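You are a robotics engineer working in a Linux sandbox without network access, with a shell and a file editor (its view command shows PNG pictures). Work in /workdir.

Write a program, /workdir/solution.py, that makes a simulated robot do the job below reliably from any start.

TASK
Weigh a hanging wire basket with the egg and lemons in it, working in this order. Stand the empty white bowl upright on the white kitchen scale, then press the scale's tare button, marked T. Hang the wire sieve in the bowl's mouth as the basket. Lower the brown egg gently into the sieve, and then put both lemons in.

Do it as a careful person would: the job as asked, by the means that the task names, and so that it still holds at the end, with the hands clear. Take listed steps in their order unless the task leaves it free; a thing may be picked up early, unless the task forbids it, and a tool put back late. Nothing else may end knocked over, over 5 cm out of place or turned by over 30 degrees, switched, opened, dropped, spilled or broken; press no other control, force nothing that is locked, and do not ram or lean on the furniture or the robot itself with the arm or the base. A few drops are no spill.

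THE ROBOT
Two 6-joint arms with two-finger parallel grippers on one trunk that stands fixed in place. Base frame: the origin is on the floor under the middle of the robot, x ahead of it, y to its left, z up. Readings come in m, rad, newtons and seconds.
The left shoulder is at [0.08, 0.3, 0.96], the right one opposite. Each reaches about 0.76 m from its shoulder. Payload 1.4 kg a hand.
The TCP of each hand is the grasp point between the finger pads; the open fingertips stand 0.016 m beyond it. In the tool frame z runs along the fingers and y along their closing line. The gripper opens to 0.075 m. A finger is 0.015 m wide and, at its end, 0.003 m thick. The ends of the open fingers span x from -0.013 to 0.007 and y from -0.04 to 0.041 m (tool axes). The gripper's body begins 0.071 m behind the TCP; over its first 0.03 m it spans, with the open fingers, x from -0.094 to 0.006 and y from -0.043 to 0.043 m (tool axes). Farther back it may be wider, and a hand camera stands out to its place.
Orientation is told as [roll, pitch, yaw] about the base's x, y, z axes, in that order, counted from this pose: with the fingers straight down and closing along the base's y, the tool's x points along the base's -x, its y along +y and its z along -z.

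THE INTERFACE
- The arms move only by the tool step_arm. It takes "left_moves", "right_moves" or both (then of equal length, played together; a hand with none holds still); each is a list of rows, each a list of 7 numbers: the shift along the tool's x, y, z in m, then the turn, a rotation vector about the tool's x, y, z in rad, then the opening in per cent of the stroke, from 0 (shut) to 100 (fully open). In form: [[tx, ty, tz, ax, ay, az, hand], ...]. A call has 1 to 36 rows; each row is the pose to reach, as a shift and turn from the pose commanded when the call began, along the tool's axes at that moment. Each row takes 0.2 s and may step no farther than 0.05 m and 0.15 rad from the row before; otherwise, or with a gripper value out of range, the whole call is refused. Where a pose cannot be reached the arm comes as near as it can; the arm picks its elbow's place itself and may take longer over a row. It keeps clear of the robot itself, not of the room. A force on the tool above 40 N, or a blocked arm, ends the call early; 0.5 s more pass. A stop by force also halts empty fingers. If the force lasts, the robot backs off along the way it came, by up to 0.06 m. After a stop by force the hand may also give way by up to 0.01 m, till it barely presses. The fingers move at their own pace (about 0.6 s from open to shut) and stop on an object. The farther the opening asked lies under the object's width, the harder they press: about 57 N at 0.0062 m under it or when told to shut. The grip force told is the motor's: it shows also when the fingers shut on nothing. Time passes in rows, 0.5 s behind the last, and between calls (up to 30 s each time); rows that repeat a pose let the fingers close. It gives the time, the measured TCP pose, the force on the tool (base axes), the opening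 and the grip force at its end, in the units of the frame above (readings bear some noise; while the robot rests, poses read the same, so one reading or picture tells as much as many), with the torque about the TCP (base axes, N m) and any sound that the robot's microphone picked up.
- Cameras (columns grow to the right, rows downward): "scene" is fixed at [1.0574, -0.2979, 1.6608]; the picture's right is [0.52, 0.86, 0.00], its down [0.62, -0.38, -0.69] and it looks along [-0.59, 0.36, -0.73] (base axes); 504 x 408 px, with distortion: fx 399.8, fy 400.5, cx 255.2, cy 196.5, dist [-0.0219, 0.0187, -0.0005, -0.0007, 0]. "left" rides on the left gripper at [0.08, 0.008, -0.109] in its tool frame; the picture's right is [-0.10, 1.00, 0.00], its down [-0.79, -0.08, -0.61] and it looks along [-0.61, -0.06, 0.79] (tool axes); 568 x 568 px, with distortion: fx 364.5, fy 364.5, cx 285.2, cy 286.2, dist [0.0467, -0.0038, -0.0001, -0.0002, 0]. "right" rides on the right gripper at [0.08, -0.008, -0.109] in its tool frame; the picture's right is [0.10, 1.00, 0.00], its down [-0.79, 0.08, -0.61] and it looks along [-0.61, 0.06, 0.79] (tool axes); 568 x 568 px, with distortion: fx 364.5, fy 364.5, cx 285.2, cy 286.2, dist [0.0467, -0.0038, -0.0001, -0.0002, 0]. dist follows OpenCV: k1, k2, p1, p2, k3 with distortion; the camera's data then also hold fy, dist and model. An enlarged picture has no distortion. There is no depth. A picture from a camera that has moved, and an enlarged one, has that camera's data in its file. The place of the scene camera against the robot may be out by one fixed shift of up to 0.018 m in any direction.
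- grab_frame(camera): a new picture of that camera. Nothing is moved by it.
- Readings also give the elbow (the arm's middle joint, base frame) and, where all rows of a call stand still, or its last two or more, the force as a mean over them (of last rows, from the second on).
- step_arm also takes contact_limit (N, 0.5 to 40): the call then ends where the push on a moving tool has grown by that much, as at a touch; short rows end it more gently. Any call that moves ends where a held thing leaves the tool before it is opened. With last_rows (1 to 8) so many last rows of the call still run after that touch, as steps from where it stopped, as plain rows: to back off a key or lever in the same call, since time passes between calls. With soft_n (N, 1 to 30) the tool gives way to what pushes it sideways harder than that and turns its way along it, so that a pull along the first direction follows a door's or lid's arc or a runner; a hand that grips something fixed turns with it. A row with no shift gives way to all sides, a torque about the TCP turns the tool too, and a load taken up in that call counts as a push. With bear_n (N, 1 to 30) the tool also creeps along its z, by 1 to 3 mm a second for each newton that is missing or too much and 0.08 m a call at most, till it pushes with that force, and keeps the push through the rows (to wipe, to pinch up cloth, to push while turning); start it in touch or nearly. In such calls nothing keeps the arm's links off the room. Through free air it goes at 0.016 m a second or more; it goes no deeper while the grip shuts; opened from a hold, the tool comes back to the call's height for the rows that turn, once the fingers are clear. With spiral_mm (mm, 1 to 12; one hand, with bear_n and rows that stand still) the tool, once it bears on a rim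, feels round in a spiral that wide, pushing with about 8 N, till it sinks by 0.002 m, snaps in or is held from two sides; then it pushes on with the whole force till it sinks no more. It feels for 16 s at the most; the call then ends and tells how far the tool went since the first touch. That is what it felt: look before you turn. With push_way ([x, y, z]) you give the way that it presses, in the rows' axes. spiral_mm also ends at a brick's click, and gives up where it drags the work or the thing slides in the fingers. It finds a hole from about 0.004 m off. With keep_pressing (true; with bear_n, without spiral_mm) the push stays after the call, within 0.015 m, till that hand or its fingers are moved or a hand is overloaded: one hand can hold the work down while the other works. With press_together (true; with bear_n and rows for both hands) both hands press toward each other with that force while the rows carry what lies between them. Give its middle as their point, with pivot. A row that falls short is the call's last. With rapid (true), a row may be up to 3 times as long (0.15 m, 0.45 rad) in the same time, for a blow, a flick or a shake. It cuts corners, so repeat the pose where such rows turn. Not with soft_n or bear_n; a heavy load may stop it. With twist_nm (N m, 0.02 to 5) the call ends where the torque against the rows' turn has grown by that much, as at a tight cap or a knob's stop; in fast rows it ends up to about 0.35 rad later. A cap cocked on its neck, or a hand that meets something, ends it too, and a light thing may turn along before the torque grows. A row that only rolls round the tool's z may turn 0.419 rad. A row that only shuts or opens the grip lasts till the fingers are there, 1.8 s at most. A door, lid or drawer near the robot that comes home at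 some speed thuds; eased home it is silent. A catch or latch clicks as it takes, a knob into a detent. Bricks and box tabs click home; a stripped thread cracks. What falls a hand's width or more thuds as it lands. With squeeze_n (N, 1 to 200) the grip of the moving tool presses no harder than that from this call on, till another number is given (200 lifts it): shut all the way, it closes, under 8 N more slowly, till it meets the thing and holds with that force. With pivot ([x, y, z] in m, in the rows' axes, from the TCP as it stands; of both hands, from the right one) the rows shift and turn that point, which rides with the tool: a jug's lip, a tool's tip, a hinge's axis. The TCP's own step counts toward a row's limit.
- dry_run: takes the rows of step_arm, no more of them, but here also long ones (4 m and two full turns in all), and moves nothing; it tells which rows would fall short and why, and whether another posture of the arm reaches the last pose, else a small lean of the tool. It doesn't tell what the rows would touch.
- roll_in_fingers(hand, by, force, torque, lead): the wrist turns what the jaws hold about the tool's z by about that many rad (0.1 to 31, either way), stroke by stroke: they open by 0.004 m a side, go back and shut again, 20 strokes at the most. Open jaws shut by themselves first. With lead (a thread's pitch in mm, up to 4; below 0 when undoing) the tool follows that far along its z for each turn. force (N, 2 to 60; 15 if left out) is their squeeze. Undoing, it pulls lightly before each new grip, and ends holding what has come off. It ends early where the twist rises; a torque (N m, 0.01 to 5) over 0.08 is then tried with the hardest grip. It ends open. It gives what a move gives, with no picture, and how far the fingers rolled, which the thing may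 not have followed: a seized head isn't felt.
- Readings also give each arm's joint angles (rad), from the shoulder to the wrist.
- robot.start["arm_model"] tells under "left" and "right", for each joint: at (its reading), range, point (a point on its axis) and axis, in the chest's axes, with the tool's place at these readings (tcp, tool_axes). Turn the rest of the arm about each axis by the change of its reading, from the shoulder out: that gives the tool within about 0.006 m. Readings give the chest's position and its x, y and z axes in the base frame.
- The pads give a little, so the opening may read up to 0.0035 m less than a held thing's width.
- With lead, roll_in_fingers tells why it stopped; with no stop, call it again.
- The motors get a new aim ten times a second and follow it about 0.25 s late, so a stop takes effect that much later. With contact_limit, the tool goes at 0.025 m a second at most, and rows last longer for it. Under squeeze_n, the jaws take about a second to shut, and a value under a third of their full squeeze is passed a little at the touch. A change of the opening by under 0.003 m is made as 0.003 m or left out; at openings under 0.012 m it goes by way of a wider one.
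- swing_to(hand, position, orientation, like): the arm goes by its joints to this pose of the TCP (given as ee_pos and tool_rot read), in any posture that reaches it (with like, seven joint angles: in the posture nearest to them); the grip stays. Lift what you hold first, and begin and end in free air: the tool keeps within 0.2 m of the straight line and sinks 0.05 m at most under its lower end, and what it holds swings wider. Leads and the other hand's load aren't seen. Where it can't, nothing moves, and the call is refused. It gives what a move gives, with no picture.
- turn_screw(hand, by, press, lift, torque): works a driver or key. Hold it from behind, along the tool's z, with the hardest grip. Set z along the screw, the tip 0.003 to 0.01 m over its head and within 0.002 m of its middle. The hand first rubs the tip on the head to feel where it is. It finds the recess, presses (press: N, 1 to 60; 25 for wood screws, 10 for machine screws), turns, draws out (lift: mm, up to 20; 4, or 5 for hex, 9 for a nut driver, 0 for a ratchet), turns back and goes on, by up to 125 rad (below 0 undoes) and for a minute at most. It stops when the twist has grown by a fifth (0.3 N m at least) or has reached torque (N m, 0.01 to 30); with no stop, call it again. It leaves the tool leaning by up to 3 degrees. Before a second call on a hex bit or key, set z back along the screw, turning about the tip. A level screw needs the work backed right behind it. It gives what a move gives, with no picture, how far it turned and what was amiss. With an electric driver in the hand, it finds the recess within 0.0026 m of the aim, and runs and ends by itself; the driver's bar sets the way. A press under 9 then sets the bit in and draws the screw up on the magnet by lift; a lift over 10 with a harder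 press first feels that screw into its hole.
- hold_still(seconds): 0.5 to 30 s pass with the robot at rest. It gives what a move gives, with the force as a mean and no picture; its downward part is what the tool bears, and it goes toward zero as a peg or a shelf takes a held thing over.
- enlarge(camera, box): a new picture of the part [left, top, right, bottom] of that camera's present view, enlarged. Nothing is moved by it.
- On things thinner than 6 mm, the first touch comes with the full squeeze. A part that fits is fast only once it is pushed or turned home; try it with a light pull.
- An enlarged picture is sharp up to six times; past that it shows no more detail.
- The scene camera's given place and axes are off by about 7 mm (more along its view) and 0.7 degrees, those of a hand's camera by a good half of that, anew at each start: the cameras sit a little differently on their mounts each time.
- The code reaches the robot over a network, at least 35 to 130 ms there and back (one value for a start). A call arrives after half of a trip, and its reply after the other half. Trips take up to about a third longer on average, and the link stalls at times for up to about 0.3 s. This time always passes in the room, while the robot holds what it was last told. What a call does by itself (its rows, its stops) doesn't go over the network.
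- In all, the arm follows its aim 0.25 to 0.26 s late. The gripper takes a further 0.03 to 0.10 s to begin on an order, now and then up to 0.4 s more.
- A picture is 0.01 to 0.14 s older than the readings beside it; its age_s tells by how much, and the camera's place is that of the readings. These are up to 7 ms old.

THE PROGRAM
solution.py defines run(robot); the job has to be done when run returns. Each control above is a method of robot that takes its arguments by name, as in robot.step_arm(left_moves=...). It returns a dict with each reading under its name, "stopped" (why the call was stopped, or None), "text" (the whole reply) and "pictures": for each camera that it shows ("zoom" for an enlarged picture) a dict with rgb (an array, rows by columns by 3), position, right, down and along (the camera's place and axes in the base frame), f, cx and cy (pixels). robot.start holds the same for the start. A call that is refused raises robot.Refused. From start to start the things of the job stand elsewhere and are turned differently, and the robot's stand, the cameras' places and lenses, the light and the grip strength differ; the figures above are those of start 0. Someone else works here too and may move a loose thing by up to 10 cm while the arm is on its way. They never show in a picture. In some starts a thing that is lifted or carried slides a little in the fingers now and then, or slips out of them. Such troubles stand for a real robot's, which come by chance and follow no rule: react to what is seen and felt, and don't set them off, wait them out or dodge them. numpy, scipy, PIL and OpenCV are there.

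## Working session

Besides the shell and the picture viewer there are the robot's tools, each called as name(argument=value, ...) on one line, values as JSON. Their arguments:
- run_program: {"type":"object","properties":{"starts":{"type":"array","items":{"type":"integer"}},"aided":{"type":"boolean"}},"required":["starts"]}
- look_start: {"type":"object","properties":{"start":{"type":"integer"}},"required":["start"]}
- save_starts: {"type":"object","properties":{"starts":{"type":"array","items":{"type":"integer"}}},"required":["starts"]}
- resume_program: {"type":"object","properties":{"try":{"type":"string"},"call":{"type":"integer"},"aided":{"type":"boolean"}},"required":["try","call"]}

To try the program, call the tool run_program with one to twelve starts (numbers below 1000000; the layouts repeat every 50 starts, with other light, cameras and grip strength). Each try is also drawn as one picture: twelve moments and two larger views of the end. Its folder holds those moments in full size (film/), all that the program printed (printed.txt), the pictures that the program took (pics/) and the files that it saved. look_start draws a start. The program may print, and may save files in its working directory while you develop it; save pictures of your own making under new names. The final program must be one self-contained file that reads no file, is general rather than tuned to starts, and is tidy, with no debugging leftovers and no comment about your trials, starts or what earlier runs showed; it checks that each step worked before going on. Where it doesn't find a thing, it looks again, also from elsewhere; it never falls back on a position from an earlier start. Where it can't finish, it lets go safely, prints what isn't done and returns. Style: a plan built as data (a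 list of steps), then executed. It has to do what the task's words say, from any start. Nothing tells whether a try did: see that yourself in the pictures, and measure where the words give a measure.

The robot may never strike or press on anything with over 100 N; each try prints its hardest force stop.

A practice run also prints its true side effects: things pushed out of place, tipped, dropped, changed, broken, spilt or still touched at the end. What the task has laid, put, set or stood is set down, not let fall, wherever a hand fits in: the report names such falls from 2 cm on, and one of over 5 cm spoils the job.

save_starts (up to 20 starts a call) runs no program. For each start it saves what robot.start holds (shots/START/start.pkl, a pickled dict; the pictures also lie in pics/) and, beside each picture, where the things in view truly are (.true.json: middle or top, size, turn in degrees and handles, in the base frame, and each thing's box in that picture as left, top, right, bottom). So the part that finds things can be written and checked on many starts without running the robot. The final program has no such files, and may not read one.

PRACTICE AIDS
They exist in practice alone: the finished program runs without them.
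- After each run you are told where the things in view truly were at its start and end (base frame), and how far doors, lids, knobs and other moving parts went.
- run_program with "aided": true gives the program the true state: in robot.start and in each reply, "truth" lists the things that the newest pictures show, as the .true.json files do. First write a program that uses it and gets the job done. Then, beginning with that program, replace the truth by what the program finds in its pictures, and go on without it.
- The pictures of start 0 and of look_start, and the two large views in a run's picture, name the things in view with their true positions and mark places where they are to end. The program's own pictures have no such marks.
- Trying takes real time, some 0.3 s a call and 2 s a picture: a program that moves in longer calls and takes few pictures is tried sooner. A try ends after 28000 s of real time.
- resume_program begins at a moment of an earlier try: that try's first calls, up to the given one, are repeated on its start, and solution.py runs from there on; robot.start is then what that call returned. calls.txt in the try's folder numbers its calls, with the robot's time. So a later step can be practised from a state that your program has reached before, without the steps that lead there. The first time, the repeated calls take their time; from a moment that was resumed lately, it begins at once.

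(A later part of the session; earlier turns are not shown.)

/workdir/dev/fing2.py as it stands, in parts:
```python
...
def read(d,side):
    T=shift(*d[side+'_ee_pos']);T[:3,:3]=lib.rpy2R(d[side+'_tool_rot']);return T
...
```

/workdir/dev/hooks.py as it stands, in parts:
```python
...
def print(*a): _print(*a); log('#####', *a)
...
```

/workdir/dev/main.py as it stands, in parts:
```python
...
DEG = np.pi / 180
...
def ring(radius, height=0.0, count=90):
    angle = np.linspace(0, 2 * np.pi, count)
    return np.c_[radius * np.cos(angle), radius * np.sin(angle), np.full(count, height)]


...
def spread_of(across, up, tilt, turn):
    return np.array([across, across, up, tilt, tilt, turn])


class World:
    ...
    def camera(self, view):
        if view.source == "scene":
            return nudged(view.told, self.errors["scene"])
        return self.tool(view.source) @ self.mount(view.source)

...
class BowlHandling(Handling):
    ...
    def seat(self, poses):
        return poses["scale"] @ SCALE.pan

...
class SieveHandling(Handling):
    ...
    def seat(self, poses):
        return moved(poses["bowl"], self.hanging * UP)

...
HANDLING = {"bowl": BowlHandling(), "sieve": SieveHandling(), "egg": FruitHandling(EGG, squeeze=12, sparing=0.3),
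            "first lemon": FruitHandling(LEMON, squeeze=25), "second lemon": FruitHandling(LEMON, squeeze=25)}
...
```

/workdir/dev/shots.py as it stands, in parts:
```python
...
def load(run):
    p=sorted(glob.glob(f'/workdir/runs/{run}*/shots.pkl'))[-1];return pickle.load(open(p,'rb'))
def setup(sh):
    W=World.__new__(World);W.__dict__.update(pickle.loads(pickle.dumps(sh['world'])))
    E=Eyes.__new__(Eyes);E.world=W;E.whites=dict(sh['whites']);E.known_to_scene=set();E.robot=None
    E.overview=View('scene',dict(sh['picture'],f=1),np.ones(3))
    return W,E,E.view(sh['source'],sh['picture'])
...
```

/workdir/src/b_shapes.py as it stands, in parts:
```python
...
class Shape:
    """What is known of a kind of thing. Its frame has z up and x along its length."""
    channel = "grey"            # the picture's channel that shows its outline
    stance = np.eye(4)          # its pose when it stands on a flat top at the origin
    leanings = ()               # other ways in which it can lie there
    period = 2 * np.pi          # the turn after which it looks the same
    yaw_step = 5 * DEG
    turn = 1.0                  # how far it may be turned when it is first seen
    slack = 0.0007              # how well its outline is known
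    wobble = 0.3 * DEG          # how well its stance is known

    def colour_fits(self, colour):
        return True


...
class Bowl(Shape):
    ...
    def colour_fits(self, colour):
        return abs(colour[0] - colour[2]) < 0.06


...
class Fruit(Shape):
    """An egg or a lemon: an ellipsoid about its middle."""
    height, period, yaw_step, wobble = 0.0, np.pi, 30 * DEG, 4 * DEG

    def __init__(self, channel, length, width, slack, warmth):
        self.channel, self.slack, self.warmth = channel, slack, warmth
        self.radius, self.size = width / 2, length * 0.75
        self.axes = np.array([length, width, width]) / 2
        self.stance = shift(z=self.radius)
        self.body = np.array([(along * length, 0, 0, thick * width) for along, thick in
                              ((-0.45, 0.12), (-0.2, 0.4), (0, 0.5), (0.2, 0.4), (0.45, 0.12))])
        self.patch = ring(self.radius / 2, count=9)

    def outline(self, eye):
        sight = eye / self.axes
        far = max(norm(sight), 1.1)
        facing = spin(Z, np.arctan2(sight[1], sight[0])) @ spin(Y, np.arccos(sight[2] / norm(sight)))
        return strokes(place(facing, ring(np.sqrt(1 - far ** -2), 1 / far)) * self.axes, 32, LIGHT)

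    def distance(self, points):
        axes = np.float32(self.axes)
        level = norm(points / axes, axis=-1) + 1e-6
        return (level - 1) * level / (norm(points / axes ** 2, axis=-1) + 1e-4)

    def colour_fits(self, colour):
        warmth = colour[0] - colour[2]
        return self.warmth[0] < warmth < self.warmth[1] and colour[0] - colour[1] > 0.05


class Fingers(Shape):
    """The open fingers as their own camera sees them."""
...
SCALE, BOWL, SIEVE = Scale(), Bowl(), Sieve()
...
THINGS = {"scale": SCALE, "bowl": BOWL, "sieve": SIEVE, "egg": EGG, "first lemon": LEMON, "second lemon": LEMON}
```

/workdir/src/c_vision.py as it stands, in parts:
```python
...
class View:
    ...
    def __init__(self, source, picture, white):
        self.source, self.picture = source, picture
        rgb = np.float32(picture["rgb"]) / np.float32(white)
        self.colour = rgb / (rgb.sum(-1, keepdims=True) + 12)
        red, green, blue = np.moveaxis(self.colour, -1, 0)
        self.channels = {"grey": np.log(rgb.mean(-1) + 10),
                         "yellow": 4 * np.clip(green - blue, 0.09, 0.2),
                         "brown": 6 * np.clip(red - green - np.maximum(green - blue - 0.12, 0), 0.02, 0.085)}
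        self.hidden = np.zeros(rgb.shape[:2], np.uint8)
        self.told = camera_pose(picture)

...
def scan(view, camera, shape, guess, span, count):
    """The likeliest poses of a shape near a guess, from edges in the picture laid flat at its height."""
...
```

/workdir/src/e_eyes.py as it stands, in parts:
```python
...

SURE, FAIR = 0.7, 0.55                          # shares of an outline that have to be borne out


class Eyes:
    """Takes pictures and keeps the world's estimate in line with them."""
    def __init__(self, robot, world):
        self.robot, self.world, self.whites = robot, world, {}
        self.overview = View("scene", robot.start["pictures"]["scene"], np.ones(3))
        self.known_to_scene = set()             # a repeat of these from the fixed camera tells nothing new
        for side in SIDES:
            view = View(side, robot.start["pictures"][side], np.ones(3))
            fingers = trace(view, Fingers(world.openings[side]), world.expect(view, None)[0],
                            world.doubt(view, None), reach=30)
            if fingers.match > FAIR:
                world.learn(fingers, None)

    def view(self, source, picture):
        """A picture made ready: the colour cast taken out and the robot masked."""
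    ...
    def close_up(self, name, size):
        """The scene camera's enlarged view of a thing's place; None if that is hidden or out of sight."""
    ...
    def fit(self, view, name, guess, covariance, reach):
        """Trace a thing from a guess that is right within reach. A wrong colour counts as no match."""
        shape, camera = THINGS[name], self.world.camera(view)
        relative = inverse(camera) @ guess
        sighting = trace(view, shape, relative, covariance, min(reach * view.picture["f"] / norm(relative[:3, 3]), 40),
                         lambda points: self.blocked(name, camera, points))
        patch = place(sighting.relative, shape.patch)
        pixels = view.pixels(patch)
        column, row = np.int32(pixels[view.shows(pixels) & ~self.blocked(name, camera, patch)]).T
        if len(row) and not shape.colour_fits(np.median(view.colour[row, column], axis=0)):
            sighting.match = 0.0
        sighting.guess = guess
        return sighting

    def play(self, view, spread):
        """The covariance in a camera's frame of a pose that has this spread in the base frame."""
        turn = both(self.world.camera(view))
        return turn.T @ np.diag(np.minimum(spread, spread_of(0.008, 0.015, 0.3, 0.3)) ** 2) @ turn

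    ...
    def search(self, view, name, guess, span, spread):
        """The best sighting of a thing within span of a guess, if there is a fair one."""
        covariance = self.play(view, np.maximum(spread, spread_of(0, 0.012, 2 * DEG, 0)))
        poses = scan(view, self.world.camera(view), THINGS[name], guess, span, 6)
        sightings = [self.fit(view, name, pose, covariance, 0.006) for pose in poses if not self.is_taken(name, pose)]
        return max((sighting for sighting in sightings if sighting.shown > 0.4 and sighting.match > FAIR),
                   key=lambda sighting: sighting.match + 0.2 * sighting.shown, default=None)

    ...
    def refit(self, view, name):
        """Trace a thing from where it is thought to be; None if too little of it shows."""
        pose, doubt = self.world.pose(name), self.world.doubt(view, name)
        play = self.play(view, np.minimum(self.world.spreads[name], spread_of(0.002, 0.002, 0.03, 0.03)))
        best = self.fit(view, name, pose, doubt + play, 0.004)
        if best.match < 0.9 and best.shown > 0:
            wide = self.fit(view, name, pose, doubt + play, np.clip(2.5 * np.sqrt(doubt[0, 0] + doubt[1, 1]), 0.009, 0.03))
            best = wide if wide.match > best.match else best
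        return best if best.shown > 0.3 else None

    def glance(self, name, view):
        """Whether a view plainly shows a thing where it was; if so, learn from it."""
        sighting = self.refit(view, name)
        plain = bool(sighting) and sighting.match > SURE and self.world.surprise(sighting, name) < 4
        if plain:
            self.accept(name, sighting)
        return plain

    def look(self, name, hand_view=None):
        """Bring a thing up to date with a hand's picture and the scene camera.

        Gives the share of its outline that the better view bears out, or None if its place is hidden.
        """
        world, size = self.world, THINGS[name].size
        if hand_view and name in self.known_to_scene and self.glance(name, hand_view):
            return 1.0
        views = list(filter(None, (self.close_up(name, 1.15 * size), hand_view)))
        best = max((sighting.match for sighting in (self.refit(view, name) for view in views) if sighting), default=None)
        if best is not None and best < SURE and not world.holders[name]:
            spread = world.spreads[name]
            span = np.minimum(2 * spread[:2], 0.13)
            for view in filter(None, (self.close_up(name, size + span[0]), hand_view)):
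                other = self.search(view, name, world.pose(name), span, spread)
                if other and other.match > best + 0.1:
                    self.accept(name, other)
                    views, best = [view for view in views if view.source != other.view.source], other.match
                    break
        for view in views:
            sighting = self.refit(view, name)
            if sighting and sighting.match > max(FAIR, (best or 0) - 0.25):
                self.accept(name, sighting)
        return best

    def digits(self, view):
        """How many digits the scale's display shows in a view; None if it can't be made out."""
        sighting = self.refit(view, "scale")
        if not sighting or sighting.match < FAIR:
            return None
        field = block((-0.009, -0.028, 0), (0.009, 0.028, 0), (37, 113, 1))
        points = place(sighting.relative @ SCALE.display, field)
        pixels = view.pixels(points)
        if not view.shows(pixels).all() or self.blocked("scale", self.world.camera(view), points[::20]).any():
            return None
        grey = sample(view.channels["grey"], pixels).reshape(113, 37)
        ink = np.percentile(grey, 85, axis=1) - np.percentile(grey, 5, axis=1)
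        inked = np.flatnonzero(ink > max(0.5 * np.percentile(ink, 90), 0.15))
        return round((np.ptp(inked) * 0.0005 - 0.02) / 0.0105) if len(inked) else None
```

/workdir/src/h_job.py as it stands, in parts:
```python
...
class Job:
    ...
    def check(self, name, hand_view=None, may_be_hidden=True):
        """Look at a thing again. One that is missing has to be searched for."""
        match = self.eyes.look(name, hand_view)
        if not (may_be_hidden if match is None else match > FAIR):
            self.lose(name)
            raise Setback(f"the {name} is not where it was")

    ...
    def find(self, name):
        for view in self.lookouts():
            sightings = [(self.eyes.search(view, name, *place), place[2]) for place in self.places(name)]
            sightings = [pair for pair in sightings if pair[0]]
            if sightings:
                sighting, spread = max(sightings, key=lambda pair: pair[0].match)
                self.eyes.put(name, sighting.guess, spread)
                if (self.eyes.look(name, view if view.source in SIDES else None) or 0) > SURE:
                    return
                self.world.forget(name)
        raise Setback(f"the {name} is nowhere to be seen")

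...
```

View /workdir/view/a.png

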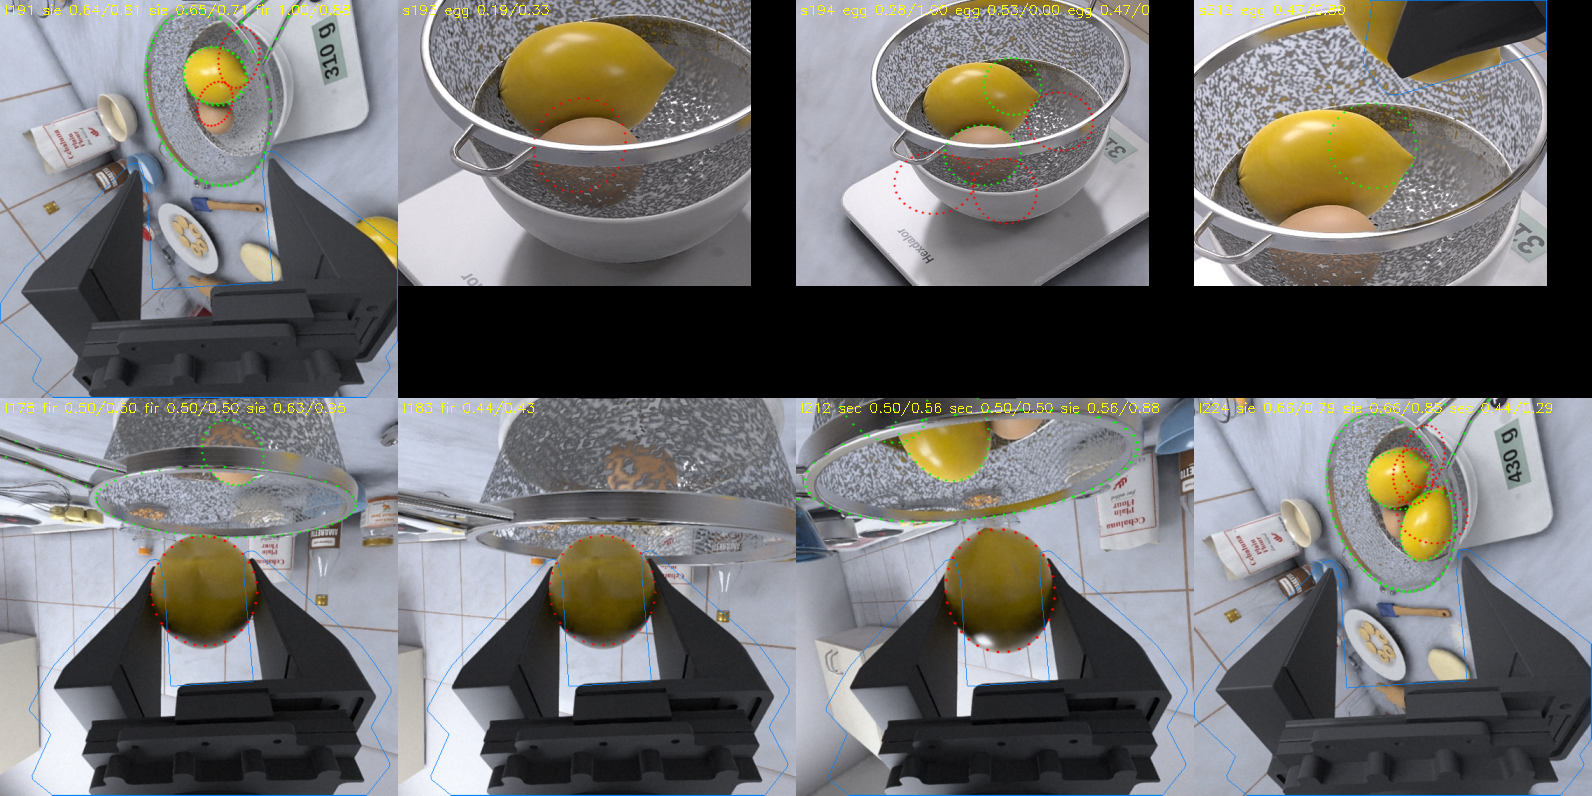

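```bash
cd /workdir && python3 - <<'E'
def sub(p,a,b,c=1):
    s=open(p).read();assert s.count(a)>=1,(p,a[:60]);open(p,'w').write(s.replace(a,b) if c==0 else s.replace(a,b,c))
p='src/c_vision.py'
sub(p,'''        self.channels = {''','''        yellow = cv2.GaussianBlur(green - blue, (0, 0), 0.7)
        near_yellow = np.maximum(cv2.dilate(yellow, np.ones((5, 5))) - 0.13, 0)
        self.channels = {''')
sub(p,"4 * np.clip(green - blue, 0.09, 0.2)","4 * np.clip(yellow, 0.09, 0.2)")
sub(p,"red - green - np.maximum(green - blue - 0.12, 0), 0.02","red - green - near_yellow, 0.02")
p='src/b_shapes.py'
sub(p,'''    wobble = 0.3 * DEG          # how well its stance is known
''','''    wobble = 0.3 * DEG          # how well its stance is known
    telling = 0.35              # the share of its outline that has to be in sight to know it
    fair, sure = 0.55, 0.7      # the shares of that which the picture has to bear out
''')
sub(p,'''0.0, np.pi, 30 * DEG, 4 * DEG
''','''0.0, np.pi, 30 * DEG, 4 * DEG
    telling, fair = 0.22, 0.4
''')
sub(p,"self.patch = ring(self.radius / 2, count=9)","self.patch = np.r_[ring(0.7 * self.radius, count=9), ring(0.4 * self.radius, 0.6 * self.radius, 9)]")
p='src/e_eyes.py'
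sub(p,"SURE, FAIR = 0.7, 0.55                           # shares of an outline that have to be borne out\n\n\n","")
sub(p,"fingers.match > FAIR","fingers.match > Fingers.fair")
sub(p,"""        if len(row) and not shape.colour_fits(np.median(view.colour[row, column], axis=0)):
            sighting.match = 0.0
""","""        if len(row) and not shape.colour_fits(np.median(view.colour[row, column], axis=0)):
            sighting.match = 0.0
        if not len(row) and isinstance(shape, Fruit):
            sighting.shown = 0.0
""")
sub(p,'''        covariance = self.play(view, np.maximum(spread, spread_of(0, 0.012, 2 * DEG, 0)))
        poses = scan(view, self.world.camera(view), THINGS[name], guess, span, 6)
''','''        shape, covariance = THINGS[name], self.play(view, np.maximum(spread, spread_of(0, 0.012, 2 * DEG, 0)))
        poses = scan(view, self.world.camera(view), shape, guess, span, 6)
''')
sub(p,"sighting.shown > 0.4 and sighting.match > FAIR)","sighting.shown > shape.telling and sighting.match > shape.fair)")
sub(p,"best.shown > 0.3 else","best.shown > 0.85 * THINGS[name].telling else")
sub(p,"sighting.match > SURE and","sighting.match > THINGS[name].sure and")
sub(p,"world, size = self.world, THINGS[name].size","world, shape = self.world, THINGS[name]")
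sub(p,"1.15 * size), hand_view","1.15 * shape.size), hand_view")
sub(p,"best < SURE and","best < shape.sure and")
sub(p,"self.close_up(name, size + span[0])","self.close_up(name, shape.size + span[0])")
sub(p,"max(FAIR, (best","max(shape.fair, (best")
sub(p,"sighting.match < FAIR","sighting.match < SCALE.fair")
p='src/h_job.py'
sub(p,"match > FAIR","match > THINGS[name].fair")
sub(p,"or 0) > SURE","or 0) > THINGS[name].sure")
E
grep -n -E "SURE|FAIR" src/*.py; dev/mk.sh; cd dev; cat > t_look.py <<'E'
"t_look.py run name call [call...] : search a fruit in the basket in logged views"
from shots import *
S={s['call']:s for s in load(sys.argv[1])};n=sys.argv[2]
for c in sys.argv[3:]:
    W,E,v=setup(S[int(c)]);h=HANDLING[n]
    g=E.search(v,n,h.seat(W.poses),(.06,.06),h.landing)
    print(c,g and ((W.camera(v)@g.relative)[:3,3]*1e3,round(g.shown,2),round(g.match,2)),[t['centre'] for t in S[int(c)]['truth'] or [] if t['name'] in n])
E
python3 t_look.py 011_start3 egg 193 194 213 224;  OMP_NUM_THREADS=1 python3 t_bench.py 2>&1 | grep -E '^(egg|lemon)'
```

```text
src/e_eyes.py:5:SURE, FAIR = 0.7, 0.55                          # shares of an outline that have to be borne out
src/e_eyes.py:19:            if fingers.match > FAIR:
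src/e_eyes.py:94:        return max((sighting for sighting in sightings if sighting.shown > 0.4 and sighting.match > FAIR),
src/e_eyes.py:124:        plain = bool(sighting) and sighting.match > SURE and self.world.surprise(sighting, name) < 4
src/e_eyes.py:139:        if best is not None and best < SURE and not world.holders[name]:
src/e_eyes.py:150:            if sighting and sighting.match > max(FAIR, (best or 0) - 0.25):
src/e_eyes.py:157:        if not sighting or sighting.match < FAIR:
src/h_job.py:45:        if not (may_be_hidden if match is None else match > FAIR):
src/h_job.py:82:                if (self.eyes.look(name, view if view.source in SIDES else None) or 0) > SURE:
1754 solution.py
193 None [[0.646, 0.022, 0.982]]
194 None [[0.646, 0.022, 0.982]]
213 None [[0.646, 0.022, 0.982]]
224 None [[0.646, 0.022, 0.982]]
egg         hand  n= 9 true [0.81 0.81 0.84] surp [0.7 1. ] off [0.81 0.82 0.88] mm [0.1 0.9] false [0. 0. 0.] worst 1:168
egg         scene n= 8 true [0.81 0.81 0.91] surp [0.5 0.8] off [0.78 0.82 0.91] mm [0.2 0.2] false [0. 0. 0.] worst 1:163
egg held    hand  n= 4 true [0.81 0.84 0.91] surp [0.5 0.6] off [0.75 0.81 0.9 ] mm [0.6 1.1] false [0.   0.07 0.11] worst 1:183
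egg held    scene n= 2 true [1. 1. 1.] surp [0.6 0.6] off [0.92 0.93 0.96] mm [1.5 2. ] false [0. 0. 0.] worst 2:189
lemon       hand  n=17 true [0.62 0.7  0.91] surp [0.7 1.2] off [0.75 0.91 0.97] mm [0.7 3.3] false [0. 0. 0.] worst 1:206
lemon       scene n=10 true [0.5  0.94 0.95] surp [0.6 0.8] off [0.75 0.94 0.96] mm [0.2 1.7] false [0. 0. 0.] worst 2:251
lemon held  hand  n= 9 true [0.73 0.83 0.93] surp [0.6 1. ] off [0.5  0.73 0.87] mm [1.4 2.3] false [0.   0.05 0.12] worst 2:288
lemon held  scene n= 4 true [0.9  0.95 1.  ] surp [0.6 0.8] off [0.87 0.87 0.89] mm [1.1 1.6] false [0. 0. 0.] worst 2:232Traceback (most recent call last):
  File "<stdin>", line 21, in <module>
  File "<stdin>", line 2, in sub
AssertionError: ('src/e_eyes.py', 'SURE, FAIR = 0.7, 0.55                           # shares of')
```

```bash
cd /workdir; wc -l src/*; cat src/e_eyes.py
```

```text
  201 src/a_geometry.py
  179 src/b_shapes.py
  167 src/c_vision.py
  140 src/d_world.py
  167 src/e_eyes.py
  326 src/f_planner.py
  111 src/g_arm.py
  339 src/h_job.py
 1630 total


# ---------------------------------------------------------------- looking

SURE, FAIR = 0.7, 0.55                          # shares of an outline that have to be borne out


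class Eyes:
    """Takes pictures and keeps the world's estimate in line with them."""

    def __init__(self, robot, world):
        self.robot, self.world, self.whites = robot, world, {}
        self.overview = View("scene", robot.start["pictures"]["scene"], np.ones(3))
        self.known_to_scene = set()             # a repeat of these from the fixed camera tells nothing new
        for side in SIDES:
            view = View(side, robot.start["pictures"][side], np.ones(3))
            fingers = trace(view, Fingers(world.openings[side]), world.expect(view, None)[0],
                            world.doubt(view, None), reach=30)
            if fingers.match > FAIR:
                world.learn(fingers, None)

    def view(self, source, picture):
        """A picture made ready: the colour cast taken out and the robot masked."""
        world = self.world
        view = View(source, picture, self.whites.get(source, np.ones(3)))
        to_camera = inverse(world.camera(view))
        for side in SIDES:
            parts = [place(world.tool(side), part) for part in hand_parts(world.openings[side])]
            for part in parts[:3] if side == source else parts + link_parts(side, world.joints(side)):
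                points = place(to_camera, part)
                view.hide(points, int((0.002 if side == source else 0.006) * picture["f"] / norm(points.mean(0))))
        if source in self.whites:
            return view
        self.whites[source] = white_of(view, world.camera(view))
        return self.view(source, picture)

    def take(self, source):
        picture = self.robot.grab_frame(camera=source)["pictures"][source]
        if source in SIDES:
            self.world.note_tool(source, camera_pose(picture) @ inverse(self.world.mounts[source]))
        return self.view(source, picture)

    def close_up(self, name, size):
        """The scene camera's enlarged view of a thing's place; None if that is hidden or out of sight."""
        shape, whole = THINGS[name], np.array(self.overview.hidden.shape[::-1])
        relative = inverse(self.world.camera(self.overview)) @ self.world.pose(name)
        around = place(relative, np.r_[ring(size / 2, shape.height), ring(size / 4, shape.height)])
        if self.view("scene", self.overview.picture).shows(self.overview.pixels(around)).mean() < 0.15:
            return None
        point = around.mean(0)
        half = whole * np.clip(size * self.overview.picture["f"] / point[2] / whole[1], 0.085, 0.5)
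        middle = np.clip(self.overview.pixels(point), half, whole - half)
        box = [int(edge) for edge in (*(middle - half), *(middle + half))]
        return self.view("scene", self.robot.enlarge(camera="scene", box=box)["pictures"]["zoom"])

    def blocked(self, name, camera, points):
        """Which points of a thing, given in a camera's frame, lie behind another thing or before its twin."""
        hidden = np.zeros(len(points), bool)
        for other in self.world.poses.keys() - {name}:
            nearer = np.arange(-0.1 if THINGS[other] is THINGS[name] else 0.008, 0.25, 0.005)[:, None, None]
            rays = points * (1 - np.minimum(nearer / norm(points, axis=1, keepdims=True), 1))
            hidden |= THINGS[other].distance(place(inverse(self.world.pose(other)) @ camera, rays)).min(0) < 0.002
        return hidden

    def fit(self, view, name, guess, covariance, reach):
        """Trace a thing from a guess that is right within reach. A wrong colour counts as no match."""
        shape, camera = THINGS[name], self.world.camera(view)
        relative = inverse(camera) @ guess
        sighting = trace(view, shape, relative, covariance, min(reach * view.picture["f"] / norm(relative[:3, 3]), 40),
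                         lambda points: self.blocked(name, camera, points))
        patch = place(sighting.relative, shape.patch)
        pixels = view.pixels(patch)
        column, row = np.int32(pixels[view.shows(pixels) & ~self.blocked(name, camera, patch)]).T
        if len(row) and not shape.colour_fits(np.median(view.colour[row, column], axis=0)):
            sighting.match = 0.0
        sighting.guess = guess
        return sighting

    def play(self, view, spread):
        """The covariance in a camera's frame of a pose that has this spread in the base frame."""
        turn = both(self.world.camera(view))
        return turn.T @ np.diag(np.minimum(spread, spread_of(0.008, 0.015, 0.3, 0.3)) ** 2) @ turn

    def is_taken(self, name, pose):
        """Whether another thing is known to be at this pose."""
        return any(norm((self.world.pose(other) - pose)[:3, 3]) < 0.035 and THINGS[other].height == THINGS[name].height
                   for other in self.world.poses if other != name)

    def search(self, view, name, guess, span, spread):
        """The best sighting of a thing within span of a guess, if there is a fair one."""
        covariance = self.play(view, np.maximum(spread, spread_of(0, 0.012, 2 * DEG, 0)))
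        poses = scan(view, self.world.camera(view), THINGS[name], guess, span, 6)
        sightings = [self.fit(view, name, pose, covariance, 0.006) for pose in poses if not self.is_taken(name, pose)]
        return max((sighting for sighting in sightings if sighting.shown > 0.4 and sighting.match > FAIR),
                   key=lambda sighting: sighting.match + 0.2 * sighting.shown, default=None)

    def put(self, name, pose, spread, holder=None):
        self.world.put(name, pose, spread, holder)
        self.known_to_scene.discard(name)

    def accept(self, name, sighting):
        """Learn from a sighting. One that doesn't agree with the estimate means that the thing has moved."""
        world = self.world
        if world.surprise(sighting, name) > 5:
            self.put(name, sighting.guess, world.spreads[name], world.holders[name])
        if sighting.view.source != "scene" or name not in self.known_to_scene:
            world.learn(sighting, name)
        if sighting.view.source == "scene":
            self.known_to_scene.add(name)

    def refit(self, view, name):
        """Trace a thing from where it is thought to be; None if too little of it shows."""
        pose, doubt = self.world.pose(name), self.world.doubt(view, name)
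        play = self.play(view, np.minimum(self.world.spreads[name], spread_of(0.002, 0.002, 0.03, 0.03)))
        best = self.fit(view, name, pose, doubt + play, 0.004)
        if best.match < 0.9 and best.shown > 0:
            wide = self.fit(view, name, pose, doubt + play, np.clip(2.5 * np.sqrt(doubt[0, 0] + doubt[1, 1]), 0.009, 0.03))
            best = wide if wide.match > best.match else best
        return best if best.shown > 0.3 else None

    def glance(self, name, view):
        """Whether a view plainly shows a thing where it was; if so, learn from it."""
        sighting = self.refit(view, name)
        plain = bool(sighting) and sighting.match > SURE and self.world.surprise(sighting, name) < 4
        if plain:
            self.accept(name, sighting)
        return plain

    def look(self, name, hand_view=None):
        """Bring a thing up to date with a hand's picture and the scene camera.

        Gives the share of its outline that the better view bears out, or None if its place is hidden.
        """
        world, size = self.world, THINGS[name].size
        if hand_view and name in self.known_to_scene and self.glance(name, hand_view):
            return 1.0
        views = list(filter(None, (self.close_up(name, 1.15 * size), hand_view)))
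        best = max((sighting.match for sighting in (self.refit(view, name) for view in views) if sighting), default=None)
        if best is not None and best < SURE and not world.holders[name]:
            spread = world.spreads[name]
            span = np.minimum(2 * spread[:2], 0.13)
            for view in filter(None, (self.close_up(name, size + span[0]), hand_view)):
                other = self.search(view, name, world.pose(name), span, spread)
                if other and other.match > best + 0.1:
                    self.accept(name, other)
                    views, best = [view for view in views if view.source != other.view.source], other.match
                    break
        for view in views:
            sighting = self.refit(view, name)
            if sighting and sighting.match > max(FAIR, (best or 0) - 0.25):
                self.accept(name, sighting)
        return best

    def digits(self, view):
        """How many digits the scale's display shows in a view; None if it can't be made out."""
        sighting = self.refit(view, "scale")
        if not sighting or sighting.match < FAIR:
            return None
        field = block((-0.009, -0.028, 0), (0.009, 0.028, 0), (37, 113, 1))
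        points = place(sighting.relative @ SCALE.display, field)
        pixels = view.pixels(points)
        if not view.shows(pixels).all() or self.blocked("scale", self.world.camera(view), points[::20]).any():
            return None
        grey = sample(view.channels["grey"], pixels).reshape(113, 37)
        ink = np.percentile(grey, 85, axis=1) - np.percentile(grey, 5, axis=1)
        inked = np.flatnonzero(ink > max(0.5 * np.percentile(ink, 90), 0.15))
        return round((np.ptp(inked) * 0.0005 - 0.02) / 0.0105) if len(inked) else None
```

```bash
cd /workdir; cat src/h_job.py
```

```text
# ---------------------------------------------------------------- the job

IN_HAND = np.array([0.005, 0.002, 0.005, 3 * DEG, 7 * DEG, 3 * DEG])    # how a thing may shift in the fingers
ANY_ROLL = (-1.6, 1.6)


class Job:
    """The robot's skills for this job, and the tests of whether each part of it holds."""

    def __init__(self, robot):
        self.world = World(robot.start)
        self.eyes = Eyes(robot, self.world)
        self.arms = {side: Arm(robot, self.world, side) for side in SIDES}
        self.calibrated = self.tared = self.finished = False
        self.grips = {}                         # the tool's pose at which each thing was picked up
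        self.sags = {}                          # how each thing's weight bent the arm, in the thing's frame

    # ---- knowing where things are

    def park(self, but=None):
        for side, arm in self.arms.items():
            if side != but and not arm.load:
                arm.park(self.eyes.overview.told[:3, 3])

    def view_from_above(self, point, side=None, rolls=ANY_ROLL):
        side = side or min(SIDES, key=lambda side: norm(point - arm_base(side)))
        self.park(but=side)
        self.arms[side].travel(Room(self.world, side).viewpoint(point, rolls))
        return self.eyes.take(side)

    def carried_by(self, support):
        return [name for name in HANDLING if HANDLING[name].support == support and self.is_placed(name)]

    def lose(self, name):
        """Give up the place of a thing and of all that rests on it."""
        for other in self.carried_by(name):
            self.lose(other)
        self.world.forget(name)

    def check(self, name, hand_view=None, may_be_hidden=True):
        """Look at a thing again. One that is missing has to be searched for."""
        match = self.eyes.look(name, hand_view)
        if not (may_be_hidden if match is None else match > FAIR):
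            self.lose(name)
            raise Setback(f"the {name} is not where it was")

    def review(self, *names):
        """With the arms out of the way, look again at these things and at all that still wait for their turn."""
        self.park()
        view = self.eyes.take("scene")
        for name in THINGS:
            if (name in names or name in HANDLING and not self.is_placed(name)) and not self.eyes.glance(name, view):
                self.check(name)

    def places(self, name):
        """Where a thing may be, each as a guess, a span around it and the spread of such a pose."""
        shape, top = THINGS[name], shift(*WORK_MIDDLE, COUNTER)
        if name not in self.grips:
            return [(top @ shape.stance, WORK_SPAN, spread_of(0.1, shape.slack, shape.wobble, shape.turn))]
        loose = spread_of(0.1, 0.03, 12 * DEG, shape.turn)
        places = [(top @ stance, WORK_SPAN, loose) for stance in (shape.stance, *shape.leanings)]
        if HANDLING[name].support in self.world.poses:
            places.insert(0, (HANDLING[name].seat(self.world.poses), (0.06, 0.06), loose))
        return places

    def lookouts(self):
        """Views of the worktop: the scene camera's, then the hands' from several places."""
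        self.park()
        yield self.eyes.take("scene")
        for along, across in ((0, 0), (-0.5, -0.4), (-0.5, 0.4), (0.3, -0.4), (0.3, 0.4), (-0.4, 0), (-0.2, 0.7)):
            yield self.view_from_above(np.r_[np.add(WORK_MIDDLE, np.multiply(WORK_SPAN, (along, across))), COUNTER])

    def find(self, name):
        for view in self.lookouts():
            sightings = [(self.eyes.search(view, name, *place), place[2]) for place in self.places(name)]
            sightings = [pair for pair in sightings if pair[0]]
            if sightings:
                sighting, spread = max(sightings, key=lambda pair: pair[0].match)
                self.eyes.put(name, sighting.guess, spread)
                if (self.eyes.look(name, view if view.source in SIDES else None) or 0) > SURE:
                    return
                self.world.forget(name)
        raise Setback(f"the {name} is nowhere to be seen")

    def survey(self):
        """Find what is missing. The first time, let each hand look at the scale to calibrate its arm."""
        for name in THINGS:
            if name not in self.world.poses:
                self.find(name)
                if name in self.grips:
                    for rolls in ((-1.6, -0.5), (0.5, 1.6)):
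                        self.check(name, self.view_from_above(self.world.pose(name)[:3, 3], rolls=rolls))
        if not self.calibrated:
            for side in SIDES:
                for roll in (-1.1, 0, 1.1):
                    view = self.view_from_above(self.world.pose("scale")[:3, 3], side, (roll, roll))
                    self.check("scale", view)
                    for name in HANDLING:
                        self.eyes.glance(name, view)
            self.calibrated = True

    def knows_all(self):
        return self.calibrated and len(self.world.poses) == len(THINGS)

    # ---- moving things

    def cheapest(self, plan):
        """The arm that can do something best, with its plan; the other one is parked."""
        plans = {side: plan(Room(self.world, side)) for side in SIDES}
        side = min(plans, key=lambda side: plans[side].price)
        if plans[side].price > FAULT:
            raise Setback("neither arm can get there")
        self.park(but=side)
        return self.arms[side], plans[side]

    def close_in(self, arm, name, holds):
        """Take the tool through poses given in a thing's frame, checking at each that the thing has stayed."""
        for hold, tolerance in holds:
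            before = self.world.pose(name)
            arm.settle(before @ hold, tolerance)
            self.check(name, self.eyes.take(arm.side))
            if not is_near(before, self.world.pose(name), 0.012, 20 * DEG):
                raise Setback(f"the {name} has moved")

    def reach_for(self, name):
        """Put the open fingers of the better arm around a thing, following it if it is moved meanwhile."""
        world, handling = self.world, HANDLING[name]
        arm, grasp = self.cheapest(lambda room: handling.plan_grasp(room, name))
        arm.set_fingers(handling.opening)
        for _ in range(4):
            arm.travel(drawn_back(grasp.tool, handling.hover))
            self.check(name, self.eyes.take(arm.side))
            grasp = handling.plan_grasp(Room(world, arm.side), name, grasp)
            if grasp.price < FAULT and is_near(drawn_back(grasp.tool, handling.hover), arm.tool, 0.02, 20 * DEG):
                hold = inverse(world.pose(name)) @ grasp.tool
                arm.settle(drawn_back(grasp.tool, handling.hover), 0.005, tries=1)
                self.close_in(arm, name, [(drawn_back(hold, 0.035), 0.003)])
                arm.slide(drawn_back(world.pose(name) @ hold, 0.012))
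                self.close_in(arm, name, [(hold, 0.0015)])
                return arm
            if grasp.price > FAULT:
                break
        raise Setback(f"there is no free grip on the {name}")

    def pick_up(self, arm, name):
        world, handling = self.world, HANDLING[name]
        world.origins[name], self.grips[name], self.finished = world.pose(name), arm.tool, False
        arm.set_fingers(0, rows=8, squeeze_n=handling.squeeze)
        if not handling.widths[0] < world.openings[arm.side] < handling.widths[1]:
            raise Setback(f"the fingers have missed the {name}")
        self.eyes.put(name, world.pose(name), IN_HAND, arm.side)
        self.tared &= name != "bowl"
        lifted = moved(arm.tool, handling.rise * UP)
        arm.slide(lifted)
        self.sags[name] = both(world.pose(name)).T @ gap(arm.tool, lifted)
        arm.settle(lifted, 0.004, tries=1)
        self.check_hold(arm)

    def check_hold(self, arm):
        """Make sure that a thing is still in the fingers, and measure how it sits there. Gives the hand's view."""
        name, view = arm.load, self.eyes.take(arm.side)
        if not HANDLING[name].widths[0] < self.world.openings[arm.side] < HANDLING[name].widths[1]:
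            raise Setback(f"the {name} has slipped")
        self.eyes.put(name, self.world.pose(name), IN_HAND, arm.side)
        self.eyes.look(name, view)
        return view

    def carry(self, arm):
        """Bring a thing over its support, following that if it is moved meanwhile. Gives the delivery."""
        world, name, plan = self.world, arm.load, None
        handling = HANDLING[name]
        for _ in range(4):
            earlier, plan = plan, handling.plan_delivery(Room(world, arm.side), name, world.poses[name], plan)
            if plan.price > FAULT:
                break
            if earlier and is_near(plan.over, arm.tool, 0.02, 15 * DEG):
                return plan
            arm.travel(plan.over)
            view = self.check_hold(arm)
            self.check(handling.support, view)
            for other in self.carried_by(handling.support):
                self.eyes.look(other, view)
        raise Setback(f"there is no free way to the {handling.support}")

    def lower(self, arm, over, down):
        """Bring a held thing down, minding how it sits in the fingers just before it lands."""
        name = arm.load
        goal = down @ self.world.poses[name]
        arm.settle(over, 0.004, tries=2)
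        arm.slide(between(over, down, 0.7))
        self.check_hold(arm)
        arm.settle(moved(HANDLING[name].corrected(down, goal, self.world.poses[name]), 0.001 * UP), 0.002, tries=2)

    def let_go(self, arm, over):
        """Hand a thing's weight over to what is under it, open the fingers and draw the hand out."""
        name, pose = arm.load, self.world.pose(arm.load)
        handling = HANDLING[name]
        arm.slide(nudged(moved(arm.tool, -0.001 * UP), handling.unloading * both(pose) @ self.sags[name]))
        self.eyes.put(name, pose, handling.landing)
        arm.opening = self.world.openings[arm.side]
        arm.set_fingers(handling.released(name), rows=6)
        arm.slide(drawn_back(arm.tool, 0.06) if handling.keeps_stance else over)
        arm.rise(CLUTTER + 0.02)
        arm.set_fingers(STROKE)

    def inspect(self, arm, name):
        """See from above where a thing has come to rest, and where it has pushed its neighbours."""
        world, handling = self.world, HANDLING[name]
        seat = handling.seat(world.poses)
        view = self.view_from_above(seat[:3, 3] + 0.02 * UP, arm.side)
        if not handling.keeps_stance:
            self.check(handling.support, view)
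            self.eyes.put(name, moved(world.pose(name), UP * (seat - world.pose(name))[2, 3]), handling.landing)
        self.check(name, view, may_be_hidden=False)
        for other in self.carried_by(handling.support):
            if other != name:
                self.eyes.look(other, view)

    def put(self, name):
        """Move a thing onto its support, and see that it stays there."""
        self.review(HANDLING[name].support)
        if self.is_placed(name):
            return
        arm = self.reach_for(name)
        self.pick_up(arm, name)
        plan = self.carry(arm)
        self.lower(arm, plan.over, plan.down)
        self.let_go(arm, plan.over)
        self.inspect(arm, name)

    def is_placed(self, name):
        resting = {other for other, holder in self.world.holders.items() if not holder}
        return {name, HANDLING[name].support} <= resting and HANDLING[name].is_seated(self.world.poses, name)

    # ---- the scale

    def tare(self):
        """Press the tare button until it clicks, and see that the display goes back to zero."""
        world, eyes = self.world, self.eyes
        self.review("scale", "bowl")
        if not self.is_placed("bowl"):
            return
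        arm, press = self.cheapest(plan_press)
        hold = inverse(world.pose("scale")) @ press.tool
        arm.travel(drawn_back(press.tool, 0.07))
        arm.set_fingers(0, squeeze_n=20)
        self.close_in(arm, "scale", [(drawn_back(hold, 0.07), 0.01), (drawn_back(moved(hold, 0.02 * UP), 0.02), 0.004),
                                     (moved(hold, 0.02 * UP), 0.003)])
        ready = moved(world.pose("scale") @ hold, 0.006 * UP)
        arm.settle(ready)
        for depth in (0.01, *[0.005] * 8):
            arm.slide(moved(arm.tool, -depth * UP))
            if "click" in arm.heard:
                break
        arm.settle(moved(ready, 0.02 * UP), 0.005, tries=3)
        arm.slide(drawn_back(arm.tool, 0.05))
        arm.set_fingers(STROKE)
        digits = eyes.digits(eyes.take(arm.side))
        arm.rise(CLUTTER + 0.02)
        if digits is None:
            digits = eyes.digits(self.view_from_above((world.pose("scale") @ SCALE.display)[:3, 3], arm.side, (0, 0)))
        if digits != 1:
            raise Setback("the display has not gone back to zero")
        self.tared = True

    def is_tared(self):
        return self.tared

    # ---- beginning, ending and getting out of trouble

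    def clear_hand(self, arm):
        """Put back what a hand still holds, or else open it and draw it out from among the things."""
        world, name = self.world, arm.load
        if name and world.openings[arm.side] > 0.0015:
            down = HANDLING[name].corrected(self.grips[name], world.origins[name], world.poses[name])
            over = moved(down, HANDLING[name].rise * UP)
            arm.slide(moved(arm.tool, 0.02 * UP))
            arm.travel(over)
            arm.settle(down, 0.002, tries=2)
            self.let_go(arm, over)
            world.forget(name)
        else:
            world.forget(name)
            arm.opening = world.openings[arm.side]
            arm.set_fingers(min(arm.opening + 0.02, STROKE))
            arm.slide(drawn_back(arm.tool, 0.04))
            arm.rise(CLUTTER + 0.02)
            arm.set_fingers(STROKE)

    def clear_hands(self):
        for arm in self.arms.values():
            if not arm.is_free:
                self.clear_hand(arm)

    def are_hands_free(self):
        return all(arm.is_free for arm in self.arms.values())

    def finish(self):
        self.review("sieve")
        self.finished = True

    def is_finished(self):
        return self.finished


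Step = namedtuple("Step", "words tries do holds things")

PLAN = [
    Step("bring the empty hands above the things", 16, Job.clear_hands, Job.are_hands_free, ()),
    Step("find the things", 8, Job.survey, Job.knows_all, ()),
    Step("stand the bowl on the scale", 5, Job.put, Job.is_placed, ("bowl",)),
    Step("press the tare button", 5, Job.tare, Job.is_tared, ()),
    Step("hang the sieve in the bowl", 5, Job.put, Job.is_placed, ("sieve",)),
    Step("lower the egg into the sieve", 5, Job.put, Job.is_placed, ("egg",)),
    Step("put the first lemon in", 5, Job.put, Job.is_placed, ("first lemon",)),
    Step("put the second lemon in", 5, Job.put, Job.is_placed, ("second lemon",)),
    Step("draw back and look the result over", 5, Job.finish, Job.is_finished, ()),
]


def run(robot):
    """Always do the first step of the plan that does not hold, until all hold or one has failed too often."""
    job, tried = Job(robot), Counter()
    while True:
        undone = [step for step in PLAN if not step.holds(job, *step.things)]
        if not undone or tried[undone[0]] == undone[0].tries:
            break
        step = undone[0]
        tried[step] += 1
        print(step.words)
        try:
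            step.do(job, *step.things)
        except Setback as setback:
            print("setback:", setback)
    with suppress(Setback):
        job.park()
    print("not done: " + "; ".join(step.words for step in undone) if undone else "all done")
```

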